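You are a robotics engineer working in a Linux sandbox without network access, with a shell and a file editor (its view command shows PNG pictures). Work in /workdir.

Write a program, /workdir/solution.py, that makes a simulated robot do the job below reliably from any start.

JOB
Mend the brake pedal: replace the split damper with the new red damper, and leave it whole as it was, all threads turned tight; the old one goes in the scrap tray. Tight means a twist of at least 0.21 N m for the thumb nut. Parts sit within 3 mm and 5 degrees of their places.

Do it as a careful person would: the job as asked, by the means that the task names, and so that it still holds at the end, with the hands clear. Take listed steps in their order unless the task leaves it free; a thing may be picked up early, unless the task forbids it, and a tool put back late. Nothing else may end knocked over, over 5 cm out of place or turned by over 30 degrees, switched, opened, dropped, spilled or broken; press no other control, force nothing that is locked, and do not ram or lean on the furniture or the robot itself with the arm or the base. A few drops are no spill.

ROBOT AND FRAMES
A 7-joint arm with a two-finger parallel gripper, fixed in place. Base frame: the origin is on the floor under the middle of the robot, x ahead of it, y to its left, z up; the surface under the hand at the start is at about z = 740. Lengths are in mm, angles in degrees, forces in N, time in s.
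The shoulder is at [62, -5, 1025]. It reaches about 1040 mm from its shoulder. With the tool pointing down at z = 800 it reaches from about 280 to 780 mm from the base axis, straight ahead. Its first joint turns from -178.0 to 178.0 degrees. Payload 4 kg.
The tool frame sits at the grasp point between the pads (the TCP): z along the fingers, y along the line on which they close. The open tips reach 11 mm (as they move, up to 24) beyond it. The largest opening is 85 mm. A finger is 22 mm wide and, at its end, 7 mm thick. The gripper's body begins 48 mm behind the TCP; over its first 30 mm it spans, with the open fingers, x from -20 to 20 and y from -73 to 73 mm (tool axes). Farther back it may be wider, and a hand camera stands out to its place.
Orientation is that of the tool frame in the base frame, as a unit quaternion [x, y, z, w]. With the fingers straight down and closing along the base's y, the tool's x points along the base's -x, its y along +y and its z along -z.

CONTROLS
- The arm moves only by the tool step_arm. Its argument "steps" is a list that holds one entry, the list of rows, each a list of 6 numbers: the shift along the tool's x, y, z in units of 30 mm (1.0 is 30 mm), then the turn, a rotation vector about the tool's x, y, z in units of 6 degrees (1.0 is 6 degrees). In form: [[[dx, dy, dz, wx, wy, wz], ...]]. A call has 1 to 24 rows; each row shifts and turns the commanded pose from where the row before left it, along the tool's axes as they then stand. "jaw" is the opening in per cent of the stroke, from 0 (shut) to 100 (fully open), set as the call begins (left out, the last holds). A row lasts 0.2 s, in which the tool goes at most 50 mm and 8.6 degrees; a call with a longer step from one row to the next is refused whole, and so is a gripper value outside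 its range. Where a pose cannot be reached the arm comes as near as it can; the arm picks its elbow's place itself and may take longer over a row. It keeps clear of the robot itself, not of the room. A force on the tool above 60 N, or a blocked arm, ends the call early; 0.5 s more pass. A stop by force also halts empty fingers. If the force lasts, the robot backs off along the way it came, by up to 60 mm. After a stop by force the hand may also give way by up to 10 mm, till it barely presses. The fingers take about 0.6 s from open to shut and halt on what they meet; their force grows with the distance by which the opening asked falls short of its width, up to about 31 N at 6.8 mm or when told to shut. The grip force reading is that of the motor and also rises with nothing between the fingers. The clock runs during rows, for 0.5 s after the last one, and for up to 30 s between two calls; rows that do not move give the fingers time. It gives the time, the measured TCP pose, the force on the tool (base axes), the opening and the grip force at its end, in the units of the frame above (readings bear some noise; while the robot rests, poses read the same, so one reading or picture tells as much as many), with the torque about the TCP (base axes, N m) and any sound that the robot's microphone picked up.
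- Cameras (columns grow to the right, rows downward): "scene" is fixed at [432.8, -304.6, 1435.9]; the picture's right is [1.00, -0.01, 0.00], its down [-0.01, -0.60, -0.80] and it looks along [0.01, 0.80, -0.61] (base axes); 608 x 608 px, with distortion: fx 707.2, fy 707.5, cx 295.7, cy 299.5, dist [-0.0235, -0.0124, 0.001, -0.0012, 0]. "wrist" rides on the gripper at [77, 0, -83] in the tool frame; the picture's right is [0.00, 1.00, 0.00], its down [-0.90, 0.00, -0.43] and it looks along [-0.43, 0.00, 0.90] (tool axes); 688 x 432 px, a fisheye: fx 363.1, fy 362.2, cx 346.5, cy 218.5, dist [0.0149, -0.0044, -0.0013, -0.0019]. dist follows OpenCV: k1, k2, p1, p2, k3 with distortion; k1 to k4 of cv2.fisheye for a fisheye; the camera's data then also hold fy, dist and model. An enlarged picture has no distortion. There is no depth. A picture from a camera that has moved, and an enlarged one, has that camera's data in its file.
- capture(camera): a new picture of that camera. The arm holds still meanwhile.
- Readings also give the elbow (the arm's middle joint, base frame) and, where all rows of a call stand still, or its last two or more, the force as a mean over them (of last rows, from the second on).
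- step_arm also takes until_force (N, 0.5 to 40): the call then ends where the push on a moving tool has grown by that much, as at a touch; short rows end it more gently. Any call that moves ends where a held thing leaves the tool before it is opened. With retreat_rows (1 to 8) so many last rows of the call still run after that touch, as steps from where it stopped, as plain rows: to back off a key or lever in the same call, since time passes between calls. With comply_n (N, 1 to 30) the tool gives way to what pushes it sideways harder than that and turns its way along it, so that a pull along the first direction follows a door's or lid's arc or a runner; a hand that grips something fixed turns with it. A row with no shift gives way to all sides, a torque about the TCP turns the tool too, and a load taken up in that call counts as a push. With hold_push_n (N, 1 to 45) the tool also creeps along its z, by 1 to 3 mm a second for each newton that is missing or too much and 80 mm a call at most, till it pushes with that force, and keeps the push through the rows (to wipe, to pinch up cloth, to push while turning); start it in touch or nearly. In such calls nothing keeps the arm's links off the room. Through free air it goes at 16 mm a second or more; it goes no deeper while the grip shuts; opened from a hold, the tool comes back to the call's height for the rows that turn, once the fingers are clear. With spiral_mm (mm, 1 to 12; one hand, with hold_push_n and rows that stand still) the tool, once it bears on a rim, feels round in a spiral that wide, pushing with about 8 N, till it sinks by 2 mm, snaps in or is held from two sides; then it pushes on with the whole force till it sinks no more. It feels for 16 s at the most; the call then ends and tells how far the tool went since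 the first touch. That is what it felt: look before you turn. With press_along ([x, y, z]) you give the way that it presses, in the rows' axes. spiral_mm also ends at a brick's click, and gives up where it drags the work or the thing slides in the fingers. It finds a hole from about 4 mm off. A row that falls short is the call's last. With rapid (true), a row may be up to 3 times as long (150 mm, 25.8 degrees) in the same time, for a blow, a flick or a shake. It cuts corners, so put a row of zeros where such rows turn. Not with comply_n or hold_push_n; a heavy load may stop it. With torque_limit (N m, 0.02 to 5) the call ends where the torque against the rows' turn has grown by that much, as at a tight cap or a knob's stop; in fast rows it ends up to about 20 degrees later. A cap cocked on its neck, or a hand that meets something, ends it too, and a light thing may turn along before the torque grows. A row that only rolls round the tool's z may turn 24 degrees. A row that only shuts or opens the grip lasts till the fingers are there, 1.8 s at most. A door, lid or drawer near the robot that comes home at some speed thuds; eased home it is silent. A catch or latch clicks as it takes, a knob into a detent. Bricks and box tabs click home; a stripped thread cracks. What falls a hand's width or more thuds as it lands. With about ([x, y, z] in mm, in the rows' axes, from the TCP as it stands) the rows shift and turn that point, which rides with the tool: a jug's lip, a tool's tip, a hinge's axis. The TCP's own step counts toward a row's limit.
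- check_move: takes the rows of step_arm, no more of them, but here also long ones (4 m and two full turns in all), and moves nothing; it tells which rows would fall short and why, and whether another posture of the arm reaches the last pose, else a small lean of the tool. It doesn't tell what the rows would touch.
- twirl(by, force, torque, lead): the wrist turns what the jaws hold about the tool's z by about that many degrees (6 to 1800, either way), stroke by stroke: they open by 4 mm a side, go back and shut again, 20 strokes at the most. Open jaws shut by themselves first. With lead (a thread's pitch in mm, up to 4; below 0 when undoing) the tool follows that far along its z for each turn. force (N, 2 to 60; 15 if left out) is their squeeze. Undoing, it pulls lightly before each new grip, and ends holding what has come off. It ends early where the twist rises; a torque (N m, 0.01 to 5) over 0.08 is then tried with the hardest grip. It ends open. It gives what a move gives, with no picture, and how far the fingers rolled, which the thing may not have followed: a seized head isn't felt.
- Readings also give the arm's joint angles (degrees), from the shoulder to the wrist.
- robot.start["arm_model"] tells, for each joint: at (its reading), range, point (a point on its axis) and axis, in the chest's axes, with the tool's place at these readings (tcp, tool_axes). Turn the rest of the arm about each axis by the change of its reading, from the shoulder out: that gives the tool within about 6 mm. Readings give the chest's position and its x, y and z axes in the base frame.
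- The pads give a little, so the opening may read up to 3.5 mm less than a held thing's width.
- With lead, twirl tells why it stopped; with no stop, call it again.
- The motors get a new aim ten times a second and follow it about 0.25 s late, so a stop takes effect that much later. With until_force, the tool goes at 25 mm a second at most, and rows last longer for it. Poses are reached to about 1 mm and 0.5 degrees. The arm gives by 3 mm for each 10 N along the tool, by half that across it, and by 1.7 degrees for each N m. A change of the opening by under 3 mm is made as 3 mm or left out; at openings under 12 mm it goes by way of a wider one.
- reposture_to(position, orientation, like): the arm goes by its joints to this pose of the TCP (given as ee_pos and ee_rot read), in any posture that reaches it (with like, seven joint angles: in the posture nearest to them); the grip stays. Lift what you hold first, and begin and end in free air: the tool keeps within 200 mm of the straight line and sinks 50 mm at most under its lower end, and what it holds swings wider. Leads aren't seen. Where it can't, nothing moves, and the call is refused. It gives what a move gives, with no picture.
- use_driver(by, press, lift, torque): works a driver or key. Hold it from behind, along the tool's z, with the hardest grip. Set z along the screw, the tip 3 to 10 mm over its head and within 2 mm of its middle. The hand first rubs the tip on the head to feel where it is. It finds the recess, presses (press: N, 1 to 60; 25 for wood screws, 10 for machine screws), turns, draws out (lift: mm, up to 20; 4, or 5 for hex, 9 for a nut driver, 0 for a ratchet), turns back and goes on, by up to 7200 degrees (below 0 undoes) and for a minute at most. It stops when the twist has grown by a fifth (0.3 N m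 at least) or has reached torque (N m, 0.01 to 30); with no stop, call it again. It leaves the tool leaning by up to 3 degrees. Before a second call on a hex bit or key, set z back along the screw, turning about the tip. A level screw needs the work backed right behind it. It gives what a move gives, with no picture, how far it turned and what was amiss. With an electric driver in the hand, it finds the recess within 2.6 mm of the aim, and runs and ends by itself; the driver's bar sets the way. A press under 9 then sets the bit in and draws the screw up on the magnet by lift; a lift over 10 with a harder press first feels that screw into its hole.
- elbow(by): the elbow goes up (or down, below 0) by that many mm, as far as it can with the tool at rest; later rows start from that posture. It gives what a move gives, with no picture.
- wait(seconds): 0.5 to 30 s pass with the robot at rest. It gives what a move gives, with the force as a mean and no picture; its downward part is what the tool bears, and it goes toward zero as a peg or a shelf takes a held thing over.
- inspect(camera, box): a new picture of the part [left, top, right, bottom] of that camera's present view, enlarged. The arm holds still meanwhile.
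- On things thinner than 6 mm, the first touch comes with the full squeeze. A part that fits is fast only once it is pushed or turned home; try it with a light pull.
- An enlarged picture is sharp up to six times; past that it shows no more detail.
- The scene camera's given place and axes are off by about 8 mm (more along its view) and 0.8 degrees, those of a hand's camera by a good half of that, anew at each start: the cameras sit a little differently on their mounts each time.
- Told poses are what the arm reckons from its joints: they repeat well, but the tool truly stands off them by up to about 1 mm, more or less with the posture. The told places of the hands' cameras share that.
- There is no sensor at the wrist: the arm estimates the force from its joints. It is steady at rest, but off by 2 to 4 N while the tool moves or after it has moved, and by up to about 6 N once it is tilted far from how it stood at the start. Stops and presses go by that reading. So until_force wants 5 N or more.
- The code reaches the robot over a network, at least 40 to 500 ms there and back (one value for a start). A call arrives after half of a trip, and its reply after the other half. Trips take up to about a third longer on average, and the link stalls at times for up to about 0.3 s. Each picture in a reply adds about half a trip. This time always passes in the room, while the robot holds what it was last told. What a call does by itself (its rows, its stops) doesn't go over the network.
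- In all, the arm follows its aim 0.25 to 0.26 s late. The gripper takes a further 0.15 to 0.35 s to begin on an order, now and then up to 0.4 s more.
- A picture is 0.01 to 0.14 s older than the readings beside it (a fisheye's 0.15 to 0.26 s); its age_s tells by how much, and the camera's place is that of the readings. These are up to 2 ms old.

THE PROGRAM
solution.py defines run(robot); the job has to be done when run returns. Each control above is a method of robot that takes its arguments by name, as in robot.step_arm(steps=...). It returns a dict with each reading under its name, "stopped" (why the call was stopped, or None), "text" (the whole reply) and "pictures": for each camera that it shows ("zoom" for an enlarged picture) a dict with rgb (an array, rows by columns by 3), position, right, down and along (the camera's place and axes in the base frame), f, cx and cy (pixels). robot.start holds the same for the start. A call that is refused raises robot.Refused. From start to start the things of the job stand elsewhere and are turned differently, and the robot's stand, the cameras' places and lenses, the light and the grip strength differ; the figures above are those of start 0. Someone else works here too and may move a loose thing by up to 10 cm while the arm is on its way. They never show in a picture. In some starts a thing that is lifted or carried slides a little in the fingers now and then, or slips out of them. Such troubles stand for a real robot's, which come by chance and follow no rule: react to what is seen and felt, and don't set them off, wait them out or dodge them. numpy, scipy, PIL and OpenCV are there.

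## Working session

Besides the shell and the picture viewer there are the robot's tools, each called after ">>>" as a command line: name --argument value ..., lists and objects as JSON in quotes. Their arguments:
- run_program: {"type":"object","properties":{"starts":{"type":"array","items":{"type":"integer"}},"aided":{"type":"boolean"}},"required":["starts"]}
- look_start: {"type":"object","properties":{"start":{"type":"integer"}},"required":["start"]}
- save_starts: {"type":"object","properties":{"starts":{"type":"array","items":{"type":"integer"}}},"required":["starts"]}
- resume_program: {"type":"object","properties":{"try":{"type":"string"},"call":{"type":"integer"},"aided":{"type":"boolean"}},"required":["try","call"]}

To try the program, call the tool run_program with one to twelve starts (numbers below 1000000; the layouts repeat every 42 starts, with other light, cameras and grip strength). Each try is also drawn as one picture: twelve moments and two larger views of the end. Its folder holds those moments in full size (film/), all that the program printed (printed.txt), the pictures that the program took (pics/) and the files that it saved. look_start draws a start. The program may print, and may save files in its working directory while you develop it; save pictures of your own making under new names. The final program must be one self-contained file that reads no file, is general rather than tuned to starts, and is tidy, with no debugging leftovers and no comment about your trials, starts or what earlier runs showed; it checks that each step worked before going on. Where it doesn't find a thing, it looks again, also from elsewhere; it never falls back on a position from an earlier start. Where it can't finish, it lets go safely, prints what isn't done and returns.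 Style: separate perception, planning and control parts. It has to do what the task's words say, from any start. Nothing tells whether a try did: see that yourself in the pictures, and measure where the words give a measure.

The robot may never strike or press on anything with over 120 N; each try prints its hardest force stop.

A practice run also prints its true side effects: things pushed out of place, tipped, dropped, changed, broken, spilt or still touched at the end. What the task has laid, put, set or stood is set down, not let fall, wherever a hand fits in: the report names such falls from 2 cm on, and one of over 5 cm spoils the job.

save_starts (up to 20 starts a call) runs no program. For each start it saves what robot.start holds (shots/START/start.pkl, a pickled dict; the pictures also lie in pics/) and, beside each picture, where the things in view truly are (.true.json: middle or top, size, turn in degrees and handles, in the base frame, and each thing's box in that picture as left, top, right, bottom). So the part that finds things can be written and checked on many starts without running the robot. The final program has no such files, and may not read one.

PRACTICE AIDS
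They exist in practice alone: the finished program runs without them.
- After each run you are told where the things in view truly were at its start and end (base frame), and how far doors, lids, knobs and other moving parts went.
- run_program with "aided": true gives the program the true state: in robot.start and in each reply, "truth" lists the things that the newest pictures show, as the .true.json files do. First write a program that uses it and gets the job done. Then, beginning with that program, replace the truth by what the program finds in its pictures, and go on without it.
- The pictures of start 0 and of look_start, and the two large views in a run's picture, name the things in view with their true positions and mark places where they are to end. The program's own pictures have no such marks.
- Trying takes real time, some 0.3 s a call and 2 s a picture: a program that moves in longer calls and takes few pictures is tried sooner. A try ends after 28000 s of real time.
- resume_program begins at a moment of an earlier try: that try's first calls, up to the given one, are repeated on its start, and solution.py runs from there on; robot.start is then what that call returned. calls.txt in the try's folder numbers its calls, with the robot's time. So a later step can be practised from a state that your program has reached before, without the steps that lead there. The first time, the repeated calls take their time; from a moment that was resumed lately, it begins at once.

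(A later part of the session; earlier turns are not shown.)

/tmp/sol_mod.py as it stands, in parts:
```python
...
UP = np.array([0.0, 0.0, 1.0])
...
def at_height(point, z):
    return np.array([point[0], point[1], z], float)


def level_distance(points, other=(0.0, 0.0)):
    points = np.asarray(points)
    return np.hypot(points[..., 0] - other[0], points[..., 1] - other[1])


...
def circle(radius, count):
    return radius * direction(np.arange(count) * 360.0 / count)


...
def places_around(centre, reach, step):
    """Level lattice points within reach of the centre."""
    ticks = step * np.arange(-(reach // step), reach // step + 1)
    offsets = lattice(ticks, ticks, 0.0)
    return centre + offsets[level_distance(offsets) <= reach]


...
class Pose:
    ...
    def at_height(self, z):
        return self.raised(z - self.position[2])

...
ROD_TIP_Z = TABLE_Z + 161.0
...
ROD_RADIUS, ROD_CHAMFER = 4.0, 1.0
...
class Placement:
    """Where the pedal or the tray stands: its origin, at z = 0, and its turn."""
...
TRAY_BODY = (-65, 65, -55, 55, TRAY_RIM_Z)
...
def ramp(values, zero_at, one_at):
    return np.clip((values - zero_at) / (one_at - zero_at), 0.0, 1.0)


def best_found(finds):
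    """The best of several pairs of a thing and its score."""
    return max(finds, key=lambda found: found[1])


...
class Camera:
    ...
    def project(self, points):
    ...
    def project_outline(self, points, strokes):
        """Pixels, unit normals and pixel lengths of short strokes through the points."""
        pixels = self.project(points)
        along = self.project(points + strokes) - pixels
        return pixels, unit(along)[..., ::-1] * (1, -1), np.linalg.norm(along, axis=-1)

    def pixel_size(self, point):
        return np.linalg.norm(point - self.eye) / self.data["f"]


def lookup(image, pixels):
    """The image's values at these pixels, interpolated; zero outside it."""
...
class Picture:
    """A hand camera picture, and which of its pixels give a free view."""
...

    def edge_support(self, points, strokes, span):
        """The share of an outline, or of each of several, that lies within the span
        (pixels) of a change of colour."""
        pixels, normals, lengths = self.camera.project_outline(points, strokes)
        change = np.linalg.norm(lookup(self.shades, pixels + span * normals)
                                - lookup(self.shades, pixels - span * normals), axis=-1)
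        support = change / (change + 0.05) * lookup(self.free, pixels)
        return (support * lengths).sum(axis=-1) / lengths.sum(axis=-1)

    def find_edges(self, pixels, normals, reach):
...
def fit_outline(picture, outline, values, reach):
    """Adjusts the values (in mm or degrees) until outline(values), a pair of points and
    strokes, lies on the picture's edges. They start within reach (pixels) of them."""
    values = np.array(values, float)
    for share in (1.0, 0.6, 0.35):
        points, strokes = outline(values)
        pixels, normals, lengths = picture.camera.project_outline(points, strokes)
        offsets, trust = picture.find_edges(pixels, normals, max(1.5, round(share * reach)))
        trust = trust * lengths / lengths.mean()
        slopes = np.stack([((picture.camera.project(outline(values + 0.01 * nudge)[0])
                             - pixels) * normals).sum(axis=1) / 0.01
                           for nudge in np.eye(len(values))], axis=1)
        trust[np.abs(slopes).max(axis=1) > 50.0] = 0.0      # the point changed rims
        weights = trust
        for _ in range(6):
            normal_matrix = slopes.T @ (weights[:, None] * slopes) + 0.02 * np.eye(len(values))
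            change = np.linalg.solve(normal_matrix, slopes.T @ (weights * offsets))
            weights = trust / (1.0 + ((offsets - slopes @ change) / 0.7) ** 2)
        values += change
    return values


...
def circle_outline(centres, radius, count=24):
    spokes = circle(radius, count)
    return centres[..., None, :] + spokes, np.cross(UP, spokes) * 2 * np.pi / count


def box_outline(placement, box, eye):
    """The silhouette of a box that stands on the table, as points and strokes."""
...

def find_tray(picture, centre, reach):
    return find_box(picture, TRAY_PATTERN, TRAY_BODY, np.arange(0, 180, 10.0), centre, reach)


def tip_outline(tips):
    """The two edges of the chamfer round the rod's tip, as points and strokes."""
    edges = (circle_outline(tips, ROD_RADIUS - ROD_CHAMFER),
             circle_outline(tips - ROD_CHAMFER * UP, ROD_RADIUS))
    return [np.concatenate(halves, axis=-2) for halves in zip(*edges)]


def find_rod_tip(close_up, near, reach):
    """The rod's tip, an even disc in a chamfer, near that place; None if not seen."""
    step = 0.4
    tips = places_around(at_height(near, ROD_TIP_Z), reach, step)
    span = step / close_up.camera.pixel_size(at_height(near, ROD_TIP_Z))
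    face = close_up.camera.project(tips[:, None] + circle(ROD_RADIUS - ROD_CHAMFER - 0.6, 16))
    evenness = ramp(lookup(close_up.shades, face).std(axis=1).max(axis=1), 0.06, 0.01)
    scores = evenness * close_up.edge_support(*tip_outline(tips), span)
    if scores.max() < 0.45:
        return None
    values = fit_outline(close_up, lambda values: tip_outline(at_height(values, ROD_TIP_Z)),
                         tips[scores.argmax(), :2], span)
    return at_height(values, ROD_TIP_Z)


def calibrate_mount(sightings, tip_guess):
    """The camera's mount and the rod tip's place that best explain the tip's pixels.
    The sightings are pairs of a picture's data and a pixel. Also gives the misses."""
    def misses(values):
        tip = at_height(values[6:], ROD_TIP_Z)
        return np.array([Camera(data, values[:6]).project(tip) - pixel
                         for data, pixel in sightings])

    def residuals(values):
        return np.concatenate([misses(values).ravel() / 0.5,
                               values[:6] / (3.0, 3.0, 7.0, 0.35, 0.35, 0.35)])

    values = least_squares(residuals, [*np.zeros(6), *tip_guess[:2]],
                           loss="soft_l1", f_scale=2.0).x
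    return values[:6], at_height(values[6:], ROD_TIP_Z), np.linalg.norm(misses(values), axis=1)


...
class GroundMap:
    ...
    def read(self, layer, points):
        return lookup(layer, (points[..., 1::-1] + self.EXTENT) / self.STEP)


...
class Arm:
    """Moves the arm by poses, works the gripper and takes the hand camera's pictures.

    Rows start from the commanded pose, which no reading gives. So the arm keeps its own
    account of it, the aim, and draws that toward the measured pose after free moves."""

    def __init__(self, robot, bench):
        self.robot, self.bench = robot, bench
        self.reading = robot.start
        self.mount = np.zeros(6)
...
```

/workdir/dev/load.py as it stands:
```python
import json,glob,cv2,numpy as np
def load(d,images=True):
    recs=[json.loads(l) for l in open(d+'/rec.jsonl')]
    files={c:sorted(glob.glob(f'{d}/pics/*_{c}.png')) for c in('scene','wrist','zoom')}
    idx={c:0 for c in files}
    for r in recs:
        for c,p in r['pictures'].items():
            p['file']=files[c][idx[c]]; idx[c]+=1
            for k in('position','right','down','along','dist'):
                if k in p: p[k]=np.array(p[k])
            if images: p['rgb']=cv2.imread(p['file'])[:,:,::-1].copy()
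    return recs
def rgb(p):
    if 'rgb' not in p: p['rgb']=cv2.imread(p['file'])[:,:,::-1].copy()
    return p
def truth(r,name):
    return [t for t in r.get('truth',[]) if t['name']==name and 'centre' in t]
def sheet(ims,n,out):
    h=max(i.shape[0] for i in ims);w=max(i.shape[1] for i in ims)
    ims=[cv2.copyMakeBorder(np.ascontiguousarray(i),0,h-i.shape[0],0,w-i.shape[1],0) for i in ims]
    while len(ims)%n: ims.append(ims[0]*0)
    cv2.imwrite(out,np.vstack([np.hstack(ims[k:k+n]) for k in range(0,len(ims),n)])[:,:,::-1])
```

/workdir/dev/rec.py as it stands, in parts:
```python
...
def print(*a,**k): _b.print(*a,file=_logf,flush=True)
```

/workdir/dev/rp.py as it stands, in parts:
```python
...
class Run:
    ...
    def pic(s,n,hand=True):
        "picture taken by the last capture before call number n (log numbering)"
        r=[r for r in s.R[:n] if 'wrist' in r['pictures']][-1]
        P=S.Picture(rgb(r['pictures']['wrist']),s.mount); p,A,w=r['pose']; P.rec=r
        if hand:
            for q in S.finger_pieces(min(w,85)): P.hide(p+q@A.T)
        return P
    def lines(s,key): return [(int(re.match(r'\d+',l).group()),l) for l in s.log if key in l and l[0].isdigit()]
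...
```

View /workdir/view/a.png

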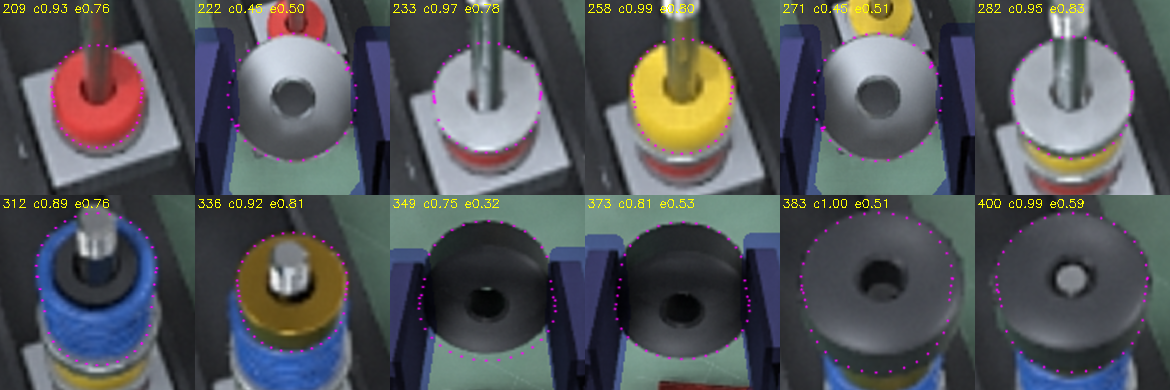

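```bash
cd /workdir && cat > /tmp/v.py <<'E'
import sys,pickle; sys.path.insert(0,'dev')
from rp import *
from sol_mod import *
r=Run('018_start0'); ims=[]; L=r.lines('find_rod_tip')
for k,(n,l) in enumerate(L):
    z=rgb(r.R[n-1]['pictures']['zoom']); Z=Picture(z,r.mount if k>6 else np.zeros(6)); tip=eval(l.split('->')[1])
    if tip is None: print(n,'none'); tip=[442,515,901]
    tip=np.array(tip); f=lookup(Z.shades,Z.camera.project(tip+circle(2.4,16))).mean()
    u,v=Z.camera.project(tip); s=int(9/Z.camera.pixel_size(tip)); im=cv2.resize(cv2.getRectSubPix(z['rgb'],(2*s,2*s),(float(u),float(v))),(120,120),interpolation=cv2.INTER_AREA)
    cv2.putText(im,'%d %.2f'%(n,f),(2,12),0,.4,(255,0,255),1); ims.append(im)
print([ (n,l.split('->')[1][2:16]) for n,l in L[7:]])
sheet(ims,11,'view/a.png')
print([ (n,l.split('->')[1]) for n,l in r.lines('find_tray') if float(l.split(',')[-1].strip(' )'))>.6])
E
python /tmp/v.py
```

```text
97 none
157 none
[(38, '441.4, 514.66,'), (60, '434.67, 510.59'), (79, '441.32, 514.28'), (97, 'one '), (100, '441.31, 514.12'), (118, '446.79, 518.19'), (139, '442.55, 514.91'), (157, 'one '), (160, '442.58, 514.43'), (196, '442.41, 514.52'), (209, '442.49, 514.28'), (222, '442.41, 514.43'), (233, '442.28, 514.47'), (246, '442.44, 514.64'), (258, '442.56, 514.4,'), (271, '442.37, 514.65'), (282, '442.5, 514.55,'), (301, '442.38, 514.65'), (312, '442.33, 514.38'), (325, '442.48, 514.52'), (336, '442.31, 514.51'), (349, '442.18, 514.88'), (373, '442.12, 514.68'), (383, '440.01, 519.49'), (386, '444.5, 508.84,'), (400, '442.21, 514.41')]
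[(31, ' (Pl[601.2, 214.0] 104.7, 0.95) '), (31, ' (Pl[597.4, 231.4] 107.1, 0.88) '), (33, ' (Pl[599.4, 215.8] 104.2, 0.98) '), (35, ' (Pl[592.5, 240.5] 107.6, 0.66) '), (169, ' (Pl[599.3, 216.0] 104.5, 0.95) '), (177, ' (Pl[604.4, 215.0] 107.4, 0.97) '), (179, ' (Pl[592.2, 240.6] 107.6, 0.66) '), (402, ' (Pl[605.7, 214.9] 106.4, 0.99) ')]
```

View /workdir/view/a.png

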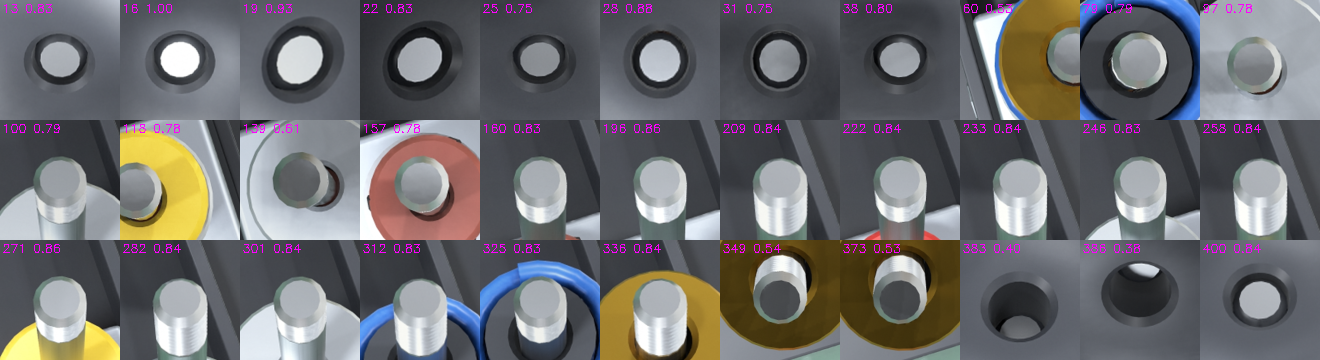

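```bash
cd /workdir && python - <<'E'
p='/workdir/src/d_perception.py'; s=open(p).read()
a=s.index('def tip_outline'); b=s.index('def calibrate_mount')
s=s[:a]+'''def chamfer_edges(tips):
    """The outlines of the two edges of the chamfer round the rod's tip."""
    return (circle_outline(tips, ROD_RADIUS - ROD_CHAMFER),
            circle_outline(tips - ROD_CHAMFER * UP, ROD_RADIUS))


def find_rod_tip(close_up, near, reach):
    """The rod's tip near that place, told by its chamfer; None if it is not seen."""
    pixel_size = close_up.camera.pixel_size(at_height(near, ROD_TIP_Z))

    def scores(tips, span):
        shares = [ramp(close_up.contrast(*edge, span / pixel_size), 0.02, 0.06).mean(axis=-1)
                  for edge in chamfer_edges(tips)]
        return np.sqrt(shares[0] * shares[1])

    def outline(values):
        return map(np.concatenate, zip(*chamfer_edges(at_height(values, ROD_TIP_Z))))

    tips = places_around(at_height(near, ROD_TIP_Z), reach, 0.35)
    fits = np.array([at_height(fit_outline(close_up, outline, tip[:2], 0.4 / pixel_size), ROD_TIP_Z)
                     for tip in tips[np.argsort(scores(tips, 0.3))[-6:]]])
    tip, score = best_found(zip(fits, scores(fits, 0.15)))
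    return tip if score > 0.5 else None


'''+s[b:]
s=s.replace('''    def edge_support(self, points, strokes, span):
        """The share of an outline, or of each of several, that lies within the span
        (pixels) of a change of colour."""
        pixels, normals, lengths = self.camera.project_outline(points, strokes)
        change = np.linalg.norm(lookup(self.shades, pixels + span * normals)
                                - lookup(self.shades, pixels - span * normals), axis=-1)
        support = change / (change + 0.05) * lookup(self.free, pixels)
        return (support * lengths).sum(axis=-1) / lengths.sum(axis=-1)
''','''    def contrast(self, points, strokes, span):
        """The change of colour across each stroke, between the span (pixels) on one side
        and on the other; 0 where hidden."""
        pixels, normals, _ = self.camera.project_outline(points, strokes)
        change = (lookup(self.shades, pixels + span * normals)
                  - lookup(self.shades, pixels - span * normals))
        return np.linalg.norm(change, axis=-1) * (lookup(self.free, pixels) > 0.99)

    def edge_support(self, points, strokes, span):
        """The share of an outline, or of each of several, that lies on edges."""
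        lengths = self.camera.project_outline(points, strokes)[2]
        change = self.contrast(points, strokes, span)
        return (change / (change + 0.05) * lengths).sum(axis=-1) / lengths.sum(axis=-1)
''')
s=s.replace('''        slopes = np.stack([((picture.camera.project(outline(values + 0.01 * nudge)[0])''','''        slopes = np.stack([((picture.camera.project(outline(values + 0.01 * nudge)[0])''')
s=s.replace("return map(np.concatenate, zip(*chamfer_edges(at_height(values, ROD_TIP_Z))))","return [np.concatenate(pair) for pair in zip(*chamfer_edges(at_height(values, ROD_TIP_Z)))]")
open(p,'w').write(s)
E
cat > dev/t_tip.py <<'E'
import sys,pickle; sys.path.insert(0,'dev')
from rp import *
from sol_mod import *
def sc(Z,tips,span):
    ps=Z.camera.pixel_size(tips[0]); sh=[ramp(Z.contrast(*e,span/ps),.02,.06).mean(-1) for e in chamfer_edges(tips)]; return np.sqrt(sh[0]*sh[1]),sh
for d in sys.argv[1:]:
    r=Run(d); L=r.lines('find_rod_tip'); rod=np.array(eval([l for l in r.log if 'calibrate_mount' in l][0].split('->')[1])[1]); out=[]; t0=time.time()
    for k,(n,l) in enumerate(L):
        Z=Picture(rgb(r.R[n-1]['pictures']['zoom']),r.mount); tip=find_rod_tip(Z,rod,12)
        tips=places_around(rod,12,.35); s=sc(Z,tips,.15)[0]
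        if tip is None: out.append('%d NONE %.2f'%(n,s.max())); continue
        a,sh=sc(Z,tip[None],.15); out.append('%d (%.1f %.1f) %.2f/%.2f'%(n,*(tip-rod)[:2],a[0],s[level_distance(tips,tip)>1.6].max()))
    print(d,'; '.join(out),'%.1fs'%(time.time()-t0))
E
python dev/t_tip.py 018_start0
```

```text
018_start0 13 (0.2 -0.1) 0.89/0.54; 16 (-0.2 0.1) 0.86/0.51; 19 (-0.0 -0.1) 0.87/0.47; 22 (-0.2 -0.1) 0.85/0.46; 25 (0.1 0.1) 0.84/0.53; 28 (0.1 0.0) 1.00/0.48; 31 (0.1 -0.1) 1.00/0.50; 38 (-0.1 -0.2) 0.91/0.53; 60 (0.1 -0.3) 0.98/0.46; 79 (-0.2 -0.6) 0.92/0.61; 97 (-0.0 -0.8) 0.96/0.42; 100 (-0.2 -0.8) 0.87/0.52; 118 (-0.2 -0.7) 0.98/0.56; 139 (1.0 0.0) 0.90/0.51; 157 (0.9 -0.2) 0.98/0.54; 160 (1.1 -0.4) 0.89/0.42; 196 (0.9 -0.3) 0.92/0.49; 209 (1.0 -0.6) 0.87/0.41; 222 (0.9 -0.4) 0.94/0.54; 233 (0.8 -0.4) 0.85/0.39; 246 (0.9 -0.2) 0.92/0.43; 258 (1.0 -0.5) 0.83/0.43; 271 (0.8 -0.2) 0.95/0.50; 282 (1.0 -0.3) 0.85/0.46; 301 (0.8 -0.2) 0.90/0.53; 312 (0.8 -0.5) 0.87/0.58; 325 (1.0 -0.3) 0.88/0.62; 336 (0.8 -0.4) 0.86/0.61; 349 (0.6 0.0) 1.00/0.52; 373 (0.6 -0.2) 1.00/0.52; 383 NONE 0.36; 386 NONE 0.42; 400 (0.7 -0.5) 0.90/0.52 4.1s
```

```bash
cd /workdir && sed -i 's/return tip if score > 0.5 else None/return tip if score > 0.68 else None/' src/d_perception.py && cat > /tmp/v.py <<'E'
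import sys,pickle; sys.path.insert(0,'dev')
from rp import *
from sol_mod import *
ims=[]
for d,n,tr in (('018_start0',33,(601,213,107)),('018_start0',169,(601,213,107)),('016_start9',30,(279,362,60)),('016_start9',150,(279,362,60))):
    r=Run(d); P=r.pic(n); pl,s=find_tray(P,P.camera.eye,550); print(pl.origin[:2]-tr[:2],pl.turn-tr[2],s)
    sc=2; im=cv2.resize(P.camera.data['rgb'],None,fx=sc,fy=sc,interpolation=cv2.INTER_CUBIC)
    for p,c in ((pl,(255,0,255)),(Placement(np.array([*tr[:2],0.]),tr[2]),(0,255,255))):
        for u,v in (P.camera.project(box_outline(p,TRAY_BODY,P.camera.eye)[0])+.5)*sc-.5: cv2.circle(im,(int(u*16),int(v*16)),14,c,-1,cv2.LINE_AA,4)
    u,v=P.camera.project(at_height(pl.origin,750))*sc; ims.append(cv2.getRectSubPix(im,(360,340),(float(u),float(v))))
sheet(ims,4,'view/a.png')
E
python /tmp/v.py
```

```text
[-1.67  2.33] -2.752007466859368 0.9755999445915222
[-1.41  2.77] -2.8065189754300235 0.949914276599884
[-1.72 -0.19] -1.0880762158769102 1.0
[-2.42 -1.87] -2.648607960039598 1.0
```

```bash
cd /workdir && ls && wc -l src/*.py && ls dev runs 2>/dev/null | head -80
```

```text
dev
lib0.py
mont.py
mp.py
ms.py
ov.py
pics
proto.py
protolib.py
runs
shots
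solution.py
src
start0
tab.py
view
   19 src/a_head.py
  112 src/b_geometry.py
  161 src/c_models.py
  368 src/d_perception.py
  357 src/e_planning.py
  219 src/f_control.py
  205 src/g_scout.py
  280 src/h_job.py
 1721 total
dev:
build.py
collect.py
good_018.py
load.py
rec.py
rectify.py
rp.py
t_calib.py
t_plan.py
t_ring.py
t_tip.py
wrap.py
x_tol.py

runs:
004_start8
005_start8
006_start8
007_start8
008_start8
009_start8
010_start8
011_start8
012_start11
012_start7
013_start0
013_start10
013_start13
013_start15
013_start20
013_start25
013_start3
013_start30
013_start37
013_start38
013_start5
013_start9
014_start5
015_start0
015_start10
015_start13
015_start15
015_start20
015_start25
015_start3
015_start30
015_start37
015_start38
015_start9
016_start9
017_start9
018_start0
```

```bash
cd /workdir && cat src/a_head.py src/b_geometry.py src/c_models.py
```

```text
"""Mends the brake pedal: the split damper on its rod is replaced by the new red one.

The thumb nut is unscrewed, the rings above the damper are lifted off and parked on bare
table, and the split damper is set down in the scrap tray. The red damper and the rings
then go back on in their order, and the nut is screwed tight.

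Lengths are in mm and angles in degrees, in the robot's base frame unless said otherwise.
"""

from contextlib import suppress
from dataclasses import dataclass, replace
from functools import cache, cached_property

import cv2
import numpy as np
from scipy.optimize import least_squares
from scipy.spatial.transform import Rotation


# ======================================================================================
# Geometry
# ======================================================================================

UP = np.array([0.0, 0.0, 1.0])


def direction(azimuth):
    """The level unit vector at this azimuth, or one for each of several."""
    angle = np.radians(azimuth)
    return np.stack([np.cos(angle), np.sin(angle), np.zeros_like(angle)], axis=-1)


def azimuth_of(vector):
    return float(np.degrees(np.arctan2(vector[1], vector[0])))


def nearest_turn(angle, reference):
    """The angle, shifted by whole turns to lie nearest to the reference."""
    return reference + (angle - reference + 180.0) % 360.0 - 180.0


def turned(points, angle):
    """The points, turned about the vertical through the origin."""
    return np.asarray(points) @ np.array([direction(angle), direction(angle + 90.0), UP])


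def at_height(point, z):
    return np.array([point[0], point[1], z], float)


def level_distance(points, other=(0.0, 0.0)):
    points = np.asarray(points)
    return np.hypot(points[..., 0] - other[0], points[..., 1] - other[1])


def unit(vectors):
    return vectors / (np.linalg.norm(vectors, axis=-1, keepdims=True) + 1e-12)


def circle(radius, count):
    return radius * direction(np.arange(count) * 360.0 / count)


def lattice(xs, ys, zs):
    """All points with these coordinates."""
    return np.stack(np.meshgrid(xs, ys, zs, indexing="ij"), -1).reshape(-1, 3).astype(float)


def places_around(centre, reach, step):
    """Level lattice points within reach of the centre."""
    ticks = step * np.arange(-(reach // step), reach // step + 1)
    offsets = lattice(ticks, ticks, 0.0)
    return centre + offsets[level_distance(offsets) <= reach]


def tool_axes(heading, tilt):
    """The tool's axes as columns. At tilt 0 the fingers point down and the hand camera
    stands out toward the heading; the tilt swings the fingertips toward the heading."""
    ahead, angle = direction(heading), np.radians(tilt)
    x = ahead * np.cos(angle) + UP * np.sin(angle)
    z = ahead * np.sin(angle) - UP * np.cos(angle)
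    return np.column_stack([x, np.cross(z, x), z])


@dataclass(frozen=True, eq=False)
class Pose:
    """A tool pose with level jaws. The swing is the heading, counted from the direction
    away from the robot; it is not wrapped, so it tells which way round to turn."""
    position: np.ndarray
    swing: float
    tilt: float

    @property
    def heading(self):
        return azimuth_of(self.position) + self.swing

    @cached_property
    def axes(self):
        return tool_axes(self.heading, self.tilt)

    def to_room(self, tool_points):
        return self.position + tool_points @ self.axes.T

    def shifted(self, shift):
        """The same orientation at another position."""
        return pose_at(self.position + shift, self.heading, self.tilt, self.swing)

    def raised(self, by):
        return self.shifted(by * UP)

    def at_height(self, z):
        return self.raised(z - self.position[2])

    def toward(self, other, share):
        """A pose part of the way to the other, on an arc round the robot."""
        def polar(pose):
            return np.array([level_distance(pose.position), azimuth_of(pose.position),
                             pose.position[2], pose.swing, pose.tilt])
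        radius, azimuth, z, swing, tilt = polar(self) + share * (polar(other) - polar(self))
        return Pose(radius * direction(azimuth) + z * UP, swing, tilt)


def pose_at(position, heading, tilt, near_swing=0.0):
    return Pose(position, nearest_turn(heading - azimuth_of(position), near_swing), tilt)


def pose_placing(tool_point, place, heading, tilt):
    """The pose that brings a point given in the tool frame to a place in the room."""
    return pose_at(place - tool_axes(heading, tilt) @ tool_point, heading, tilt)


# ======================================================================================
# Models of the things and of the hand
# ======================================================================================

TABLE_Z = 740.0
PLATE_Z = TABLE_Z + 9.0          # top of the pedal's base plate
SEAT_Z = TABLE_Z + 46.0          # where the lowest ring rests
ROD_TIP_Z = TABLE_Z + 161.0
TRAY_FLOOR_Z = TABLE_Z + 4.0
TRAY_RIM_Z = TABLE_Z + 25.0
TALL_Z = TABLE_Z + 270.0         # height assumed for unknown things on the table
ROD_RADIUS, ROD_CHAMFER = 4.0, 1.0
BORE_RADIUS = 4.5


@dataclass(frozen=True, eq=False)
class Part:
    """One of the rings that belong on the pedal's rod."""
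    name: str
    colour: str
    diameter: float
    height: float
    rubber: bool = False

    @property
    def radius(self):
        return self.diameter / 2


SPLIT_DAMPER = Part("split damper", "brown", 27.5, 20.0, rubber=True)
RED_DAMPER = Part("red damper", "red", 27.5, 20.0, rubber=True)
UPPER_RINGS = (Part("lower spacer", "silver", 31.5, 9.0),
               Part("yellow damper", "yellow", 27.5, 20.0, rubber=True),
               Part("upper spacer", "silver", 31.5, 9.0),
               Part("coil spring", "blue", 27.5, 32.0),
               Part("brass collar", "yellow", 23.8, 12.0))
NUT = Part("thumb nut", "black", 30.8, 14.0)
THREAD_PITCH = 1.25


@dataclass(frozen=True, eq=False)
class Ring:
    """A part at a place."""
    part: Part
    centre: np.ndarray
    axis: np.ndarray

    @property
    def upright(self):
        return abs(self.axis[2]) > 0.7

    @property
    def half_height(self):
        return self.part.height / 2 if self.upright else self.part.radius

    @property
    def foot(self):
        return self.centre - self.half_height * UP

    @property
    def top(self):
        return self.centre + self.half_height * UP

    def block(self):
        if self.upright:
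            return Block(self.top, 0.0, 0.0, 0.0, self.part.radius)
        return Block(self.top, azimuth_of(self.axis), self.part.height / 2, self.part.radius)


def standing(part, foot):
    return Ring(part, foot + part.height / 2 * UP, UP)


@dataclass(frozen=True, eq=False)
class Block:
    """A solid that reaches from its level top down to the table. Its ground plan is a
    rectangle, widened all round by the rounding."""
    top: np.ndarray
    turn: float
    half_length: float
    half_width: float
    rounding: float = 0.0

    def gap_in_plan(self, points):
        beyond = (np.abs(turned(points - self.top, -self.turn)[..., :2])
                  - (self.half_length, self.half_width))
        return (np.linalg.norm(np.maximum(beyond, 0), axis=-1)
                + np.minimum(beyond.max(axis=-1), 0) - self.rounding)

    def gap(self, points):
        return np.maximum(self.gap_in_plan(points), points[..., 2] - self.top[2])


@dataclass(frozen=True, eq=False)
class Placement:
    """Where the pedal or the tray stands: its origin, at z = 0, and its turn."""
    origin: np.ndarray
    turn: float

    def to_room(self, points):
        return self.origin + turned(points, self.turn)

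    def block(self, x_from, x_to, y_from, y_to, top_z):
        top = self.to_room([(x_from + x_to) / 2, (y_from + y_to) / 2, top_z])
        return Block(top, self.turn, (x_to - x_from) / 2, (y_to - y_from) / 2)


# Boxes as (x from, x to, y from, y to, top z). The pedal's origin is its rod, and its
# lever lies toward -x; the tray's origin is its middle.
PEDAL_PLATE = (-196, 60, -44, 44, PLATE_Z)
PEDAL_BOXES = (PEDAL_PLATE,
               (-188, 34, 24, 28, TABLE_Z + 31), (-188, 34, -28, -24, TABLE_Z + 31),
               (-178, -105, 24, 28, TABLE_Z + 56), (-178, -105, -28, -24, TABLE_Z + 56),
               (-18, 18, -24, 24, SEAT_Z), (-152, -132, -24, 24, TABLE_Z + 52),
               (-200, -150, -14, 14, TABLE_Z + 100), (-278, -195, -32, 32, TABLE_Z + 150))
TRAY_BODY = (-65, 65, -55, 55, TRAY_RIM_Z)
TRAY_BOXES = ((-65, 65, -55, 55, TRAY_FLOOR_Z),
              (-65, 65, 49, 55, TRAY_RIM_Z), (-65, 65, -55, -49, TRAY_RIM_Z),
              (59, 65, -55, 55, TRAY_RIM_Z), (-65, -59, -55, 55, TRAY_RIM_Z))

CAMERA_IN_TOOL = np.array([77.0, 0.0, -83.0])
WRIST_IN_TOOL = np.array([0.0, 0.0, -309.5])
PAD_HALF_WIDTH = 11.0
FULL_OPENING = 85.0


def fingertip_reach(opening):
    """How far the fingertips reach beyond the TCP; they swing forward as they close."""
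    link, pivot_offset, shut_reach = 57.15, 5.0, 24.3
    return shut_reach - link + np.sqrt(link ** 2 - (opening / 2 - pivot_offset) ** 2)


def finger_pieces(opening):
    """Surface points of the fingers' convex pieces, in the tool frame."""
    inner, tip = opening / 2, fingertip_reach(opening)
    sections = ((PAD_HALF_WIDTH, [(inner, tip), (inner + 7, tip), (inner + 9, tip - 18),
                                  (inner + 17, tip - 37), (inner, tip - 37)]),
                (15.0, [(inner + 2, tip - 37), (inner + 18, tip - 37), (inner + 32, tip - 47),
                        (inner + 32, tip - 56), (inner + 2, tip - 56)]),
                (20.0, [(inner, tip - 48), (inner + 16, tip - 48), (inner + 32, tip - 58),
                        (70, -76), (40, -95), (0, -95), (0, -50)]))
    pieces = []
    for half_width, corners in sections:
        edge = np.concatenate([np.linspace(a, b, 5, endpoint=False)
                               for a, b in zip(corners, corners[1:] + corners[:1])])
        for side in (-1, 1):
            pieces.append(np.array([(x, side * y, z) for y, z in edge
                                    for x in np.linspace(-half_width, half_width, 5)]))
    return pieces


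@cache
def hand_points(opening):
    """Surface points of the fingers, the hand's body, its cameras and the wrist."""
    wrist = [circle(45.0, 12) + z * UP for z in np.arange(-100.0, -360.0, -25.0)]
    camera = lattice((55, 80, 102), (-20, 0, 20), (-82, -118))
    sensor = lattice((40, 80), (-45, 0, 45), (-140, -170))
    plug = lattice((-54, -31), (-17, 17), (-84, -121))
    return np.concatenate(finger_pieces(opening) + wrist + [camera, sensor, plug])
```

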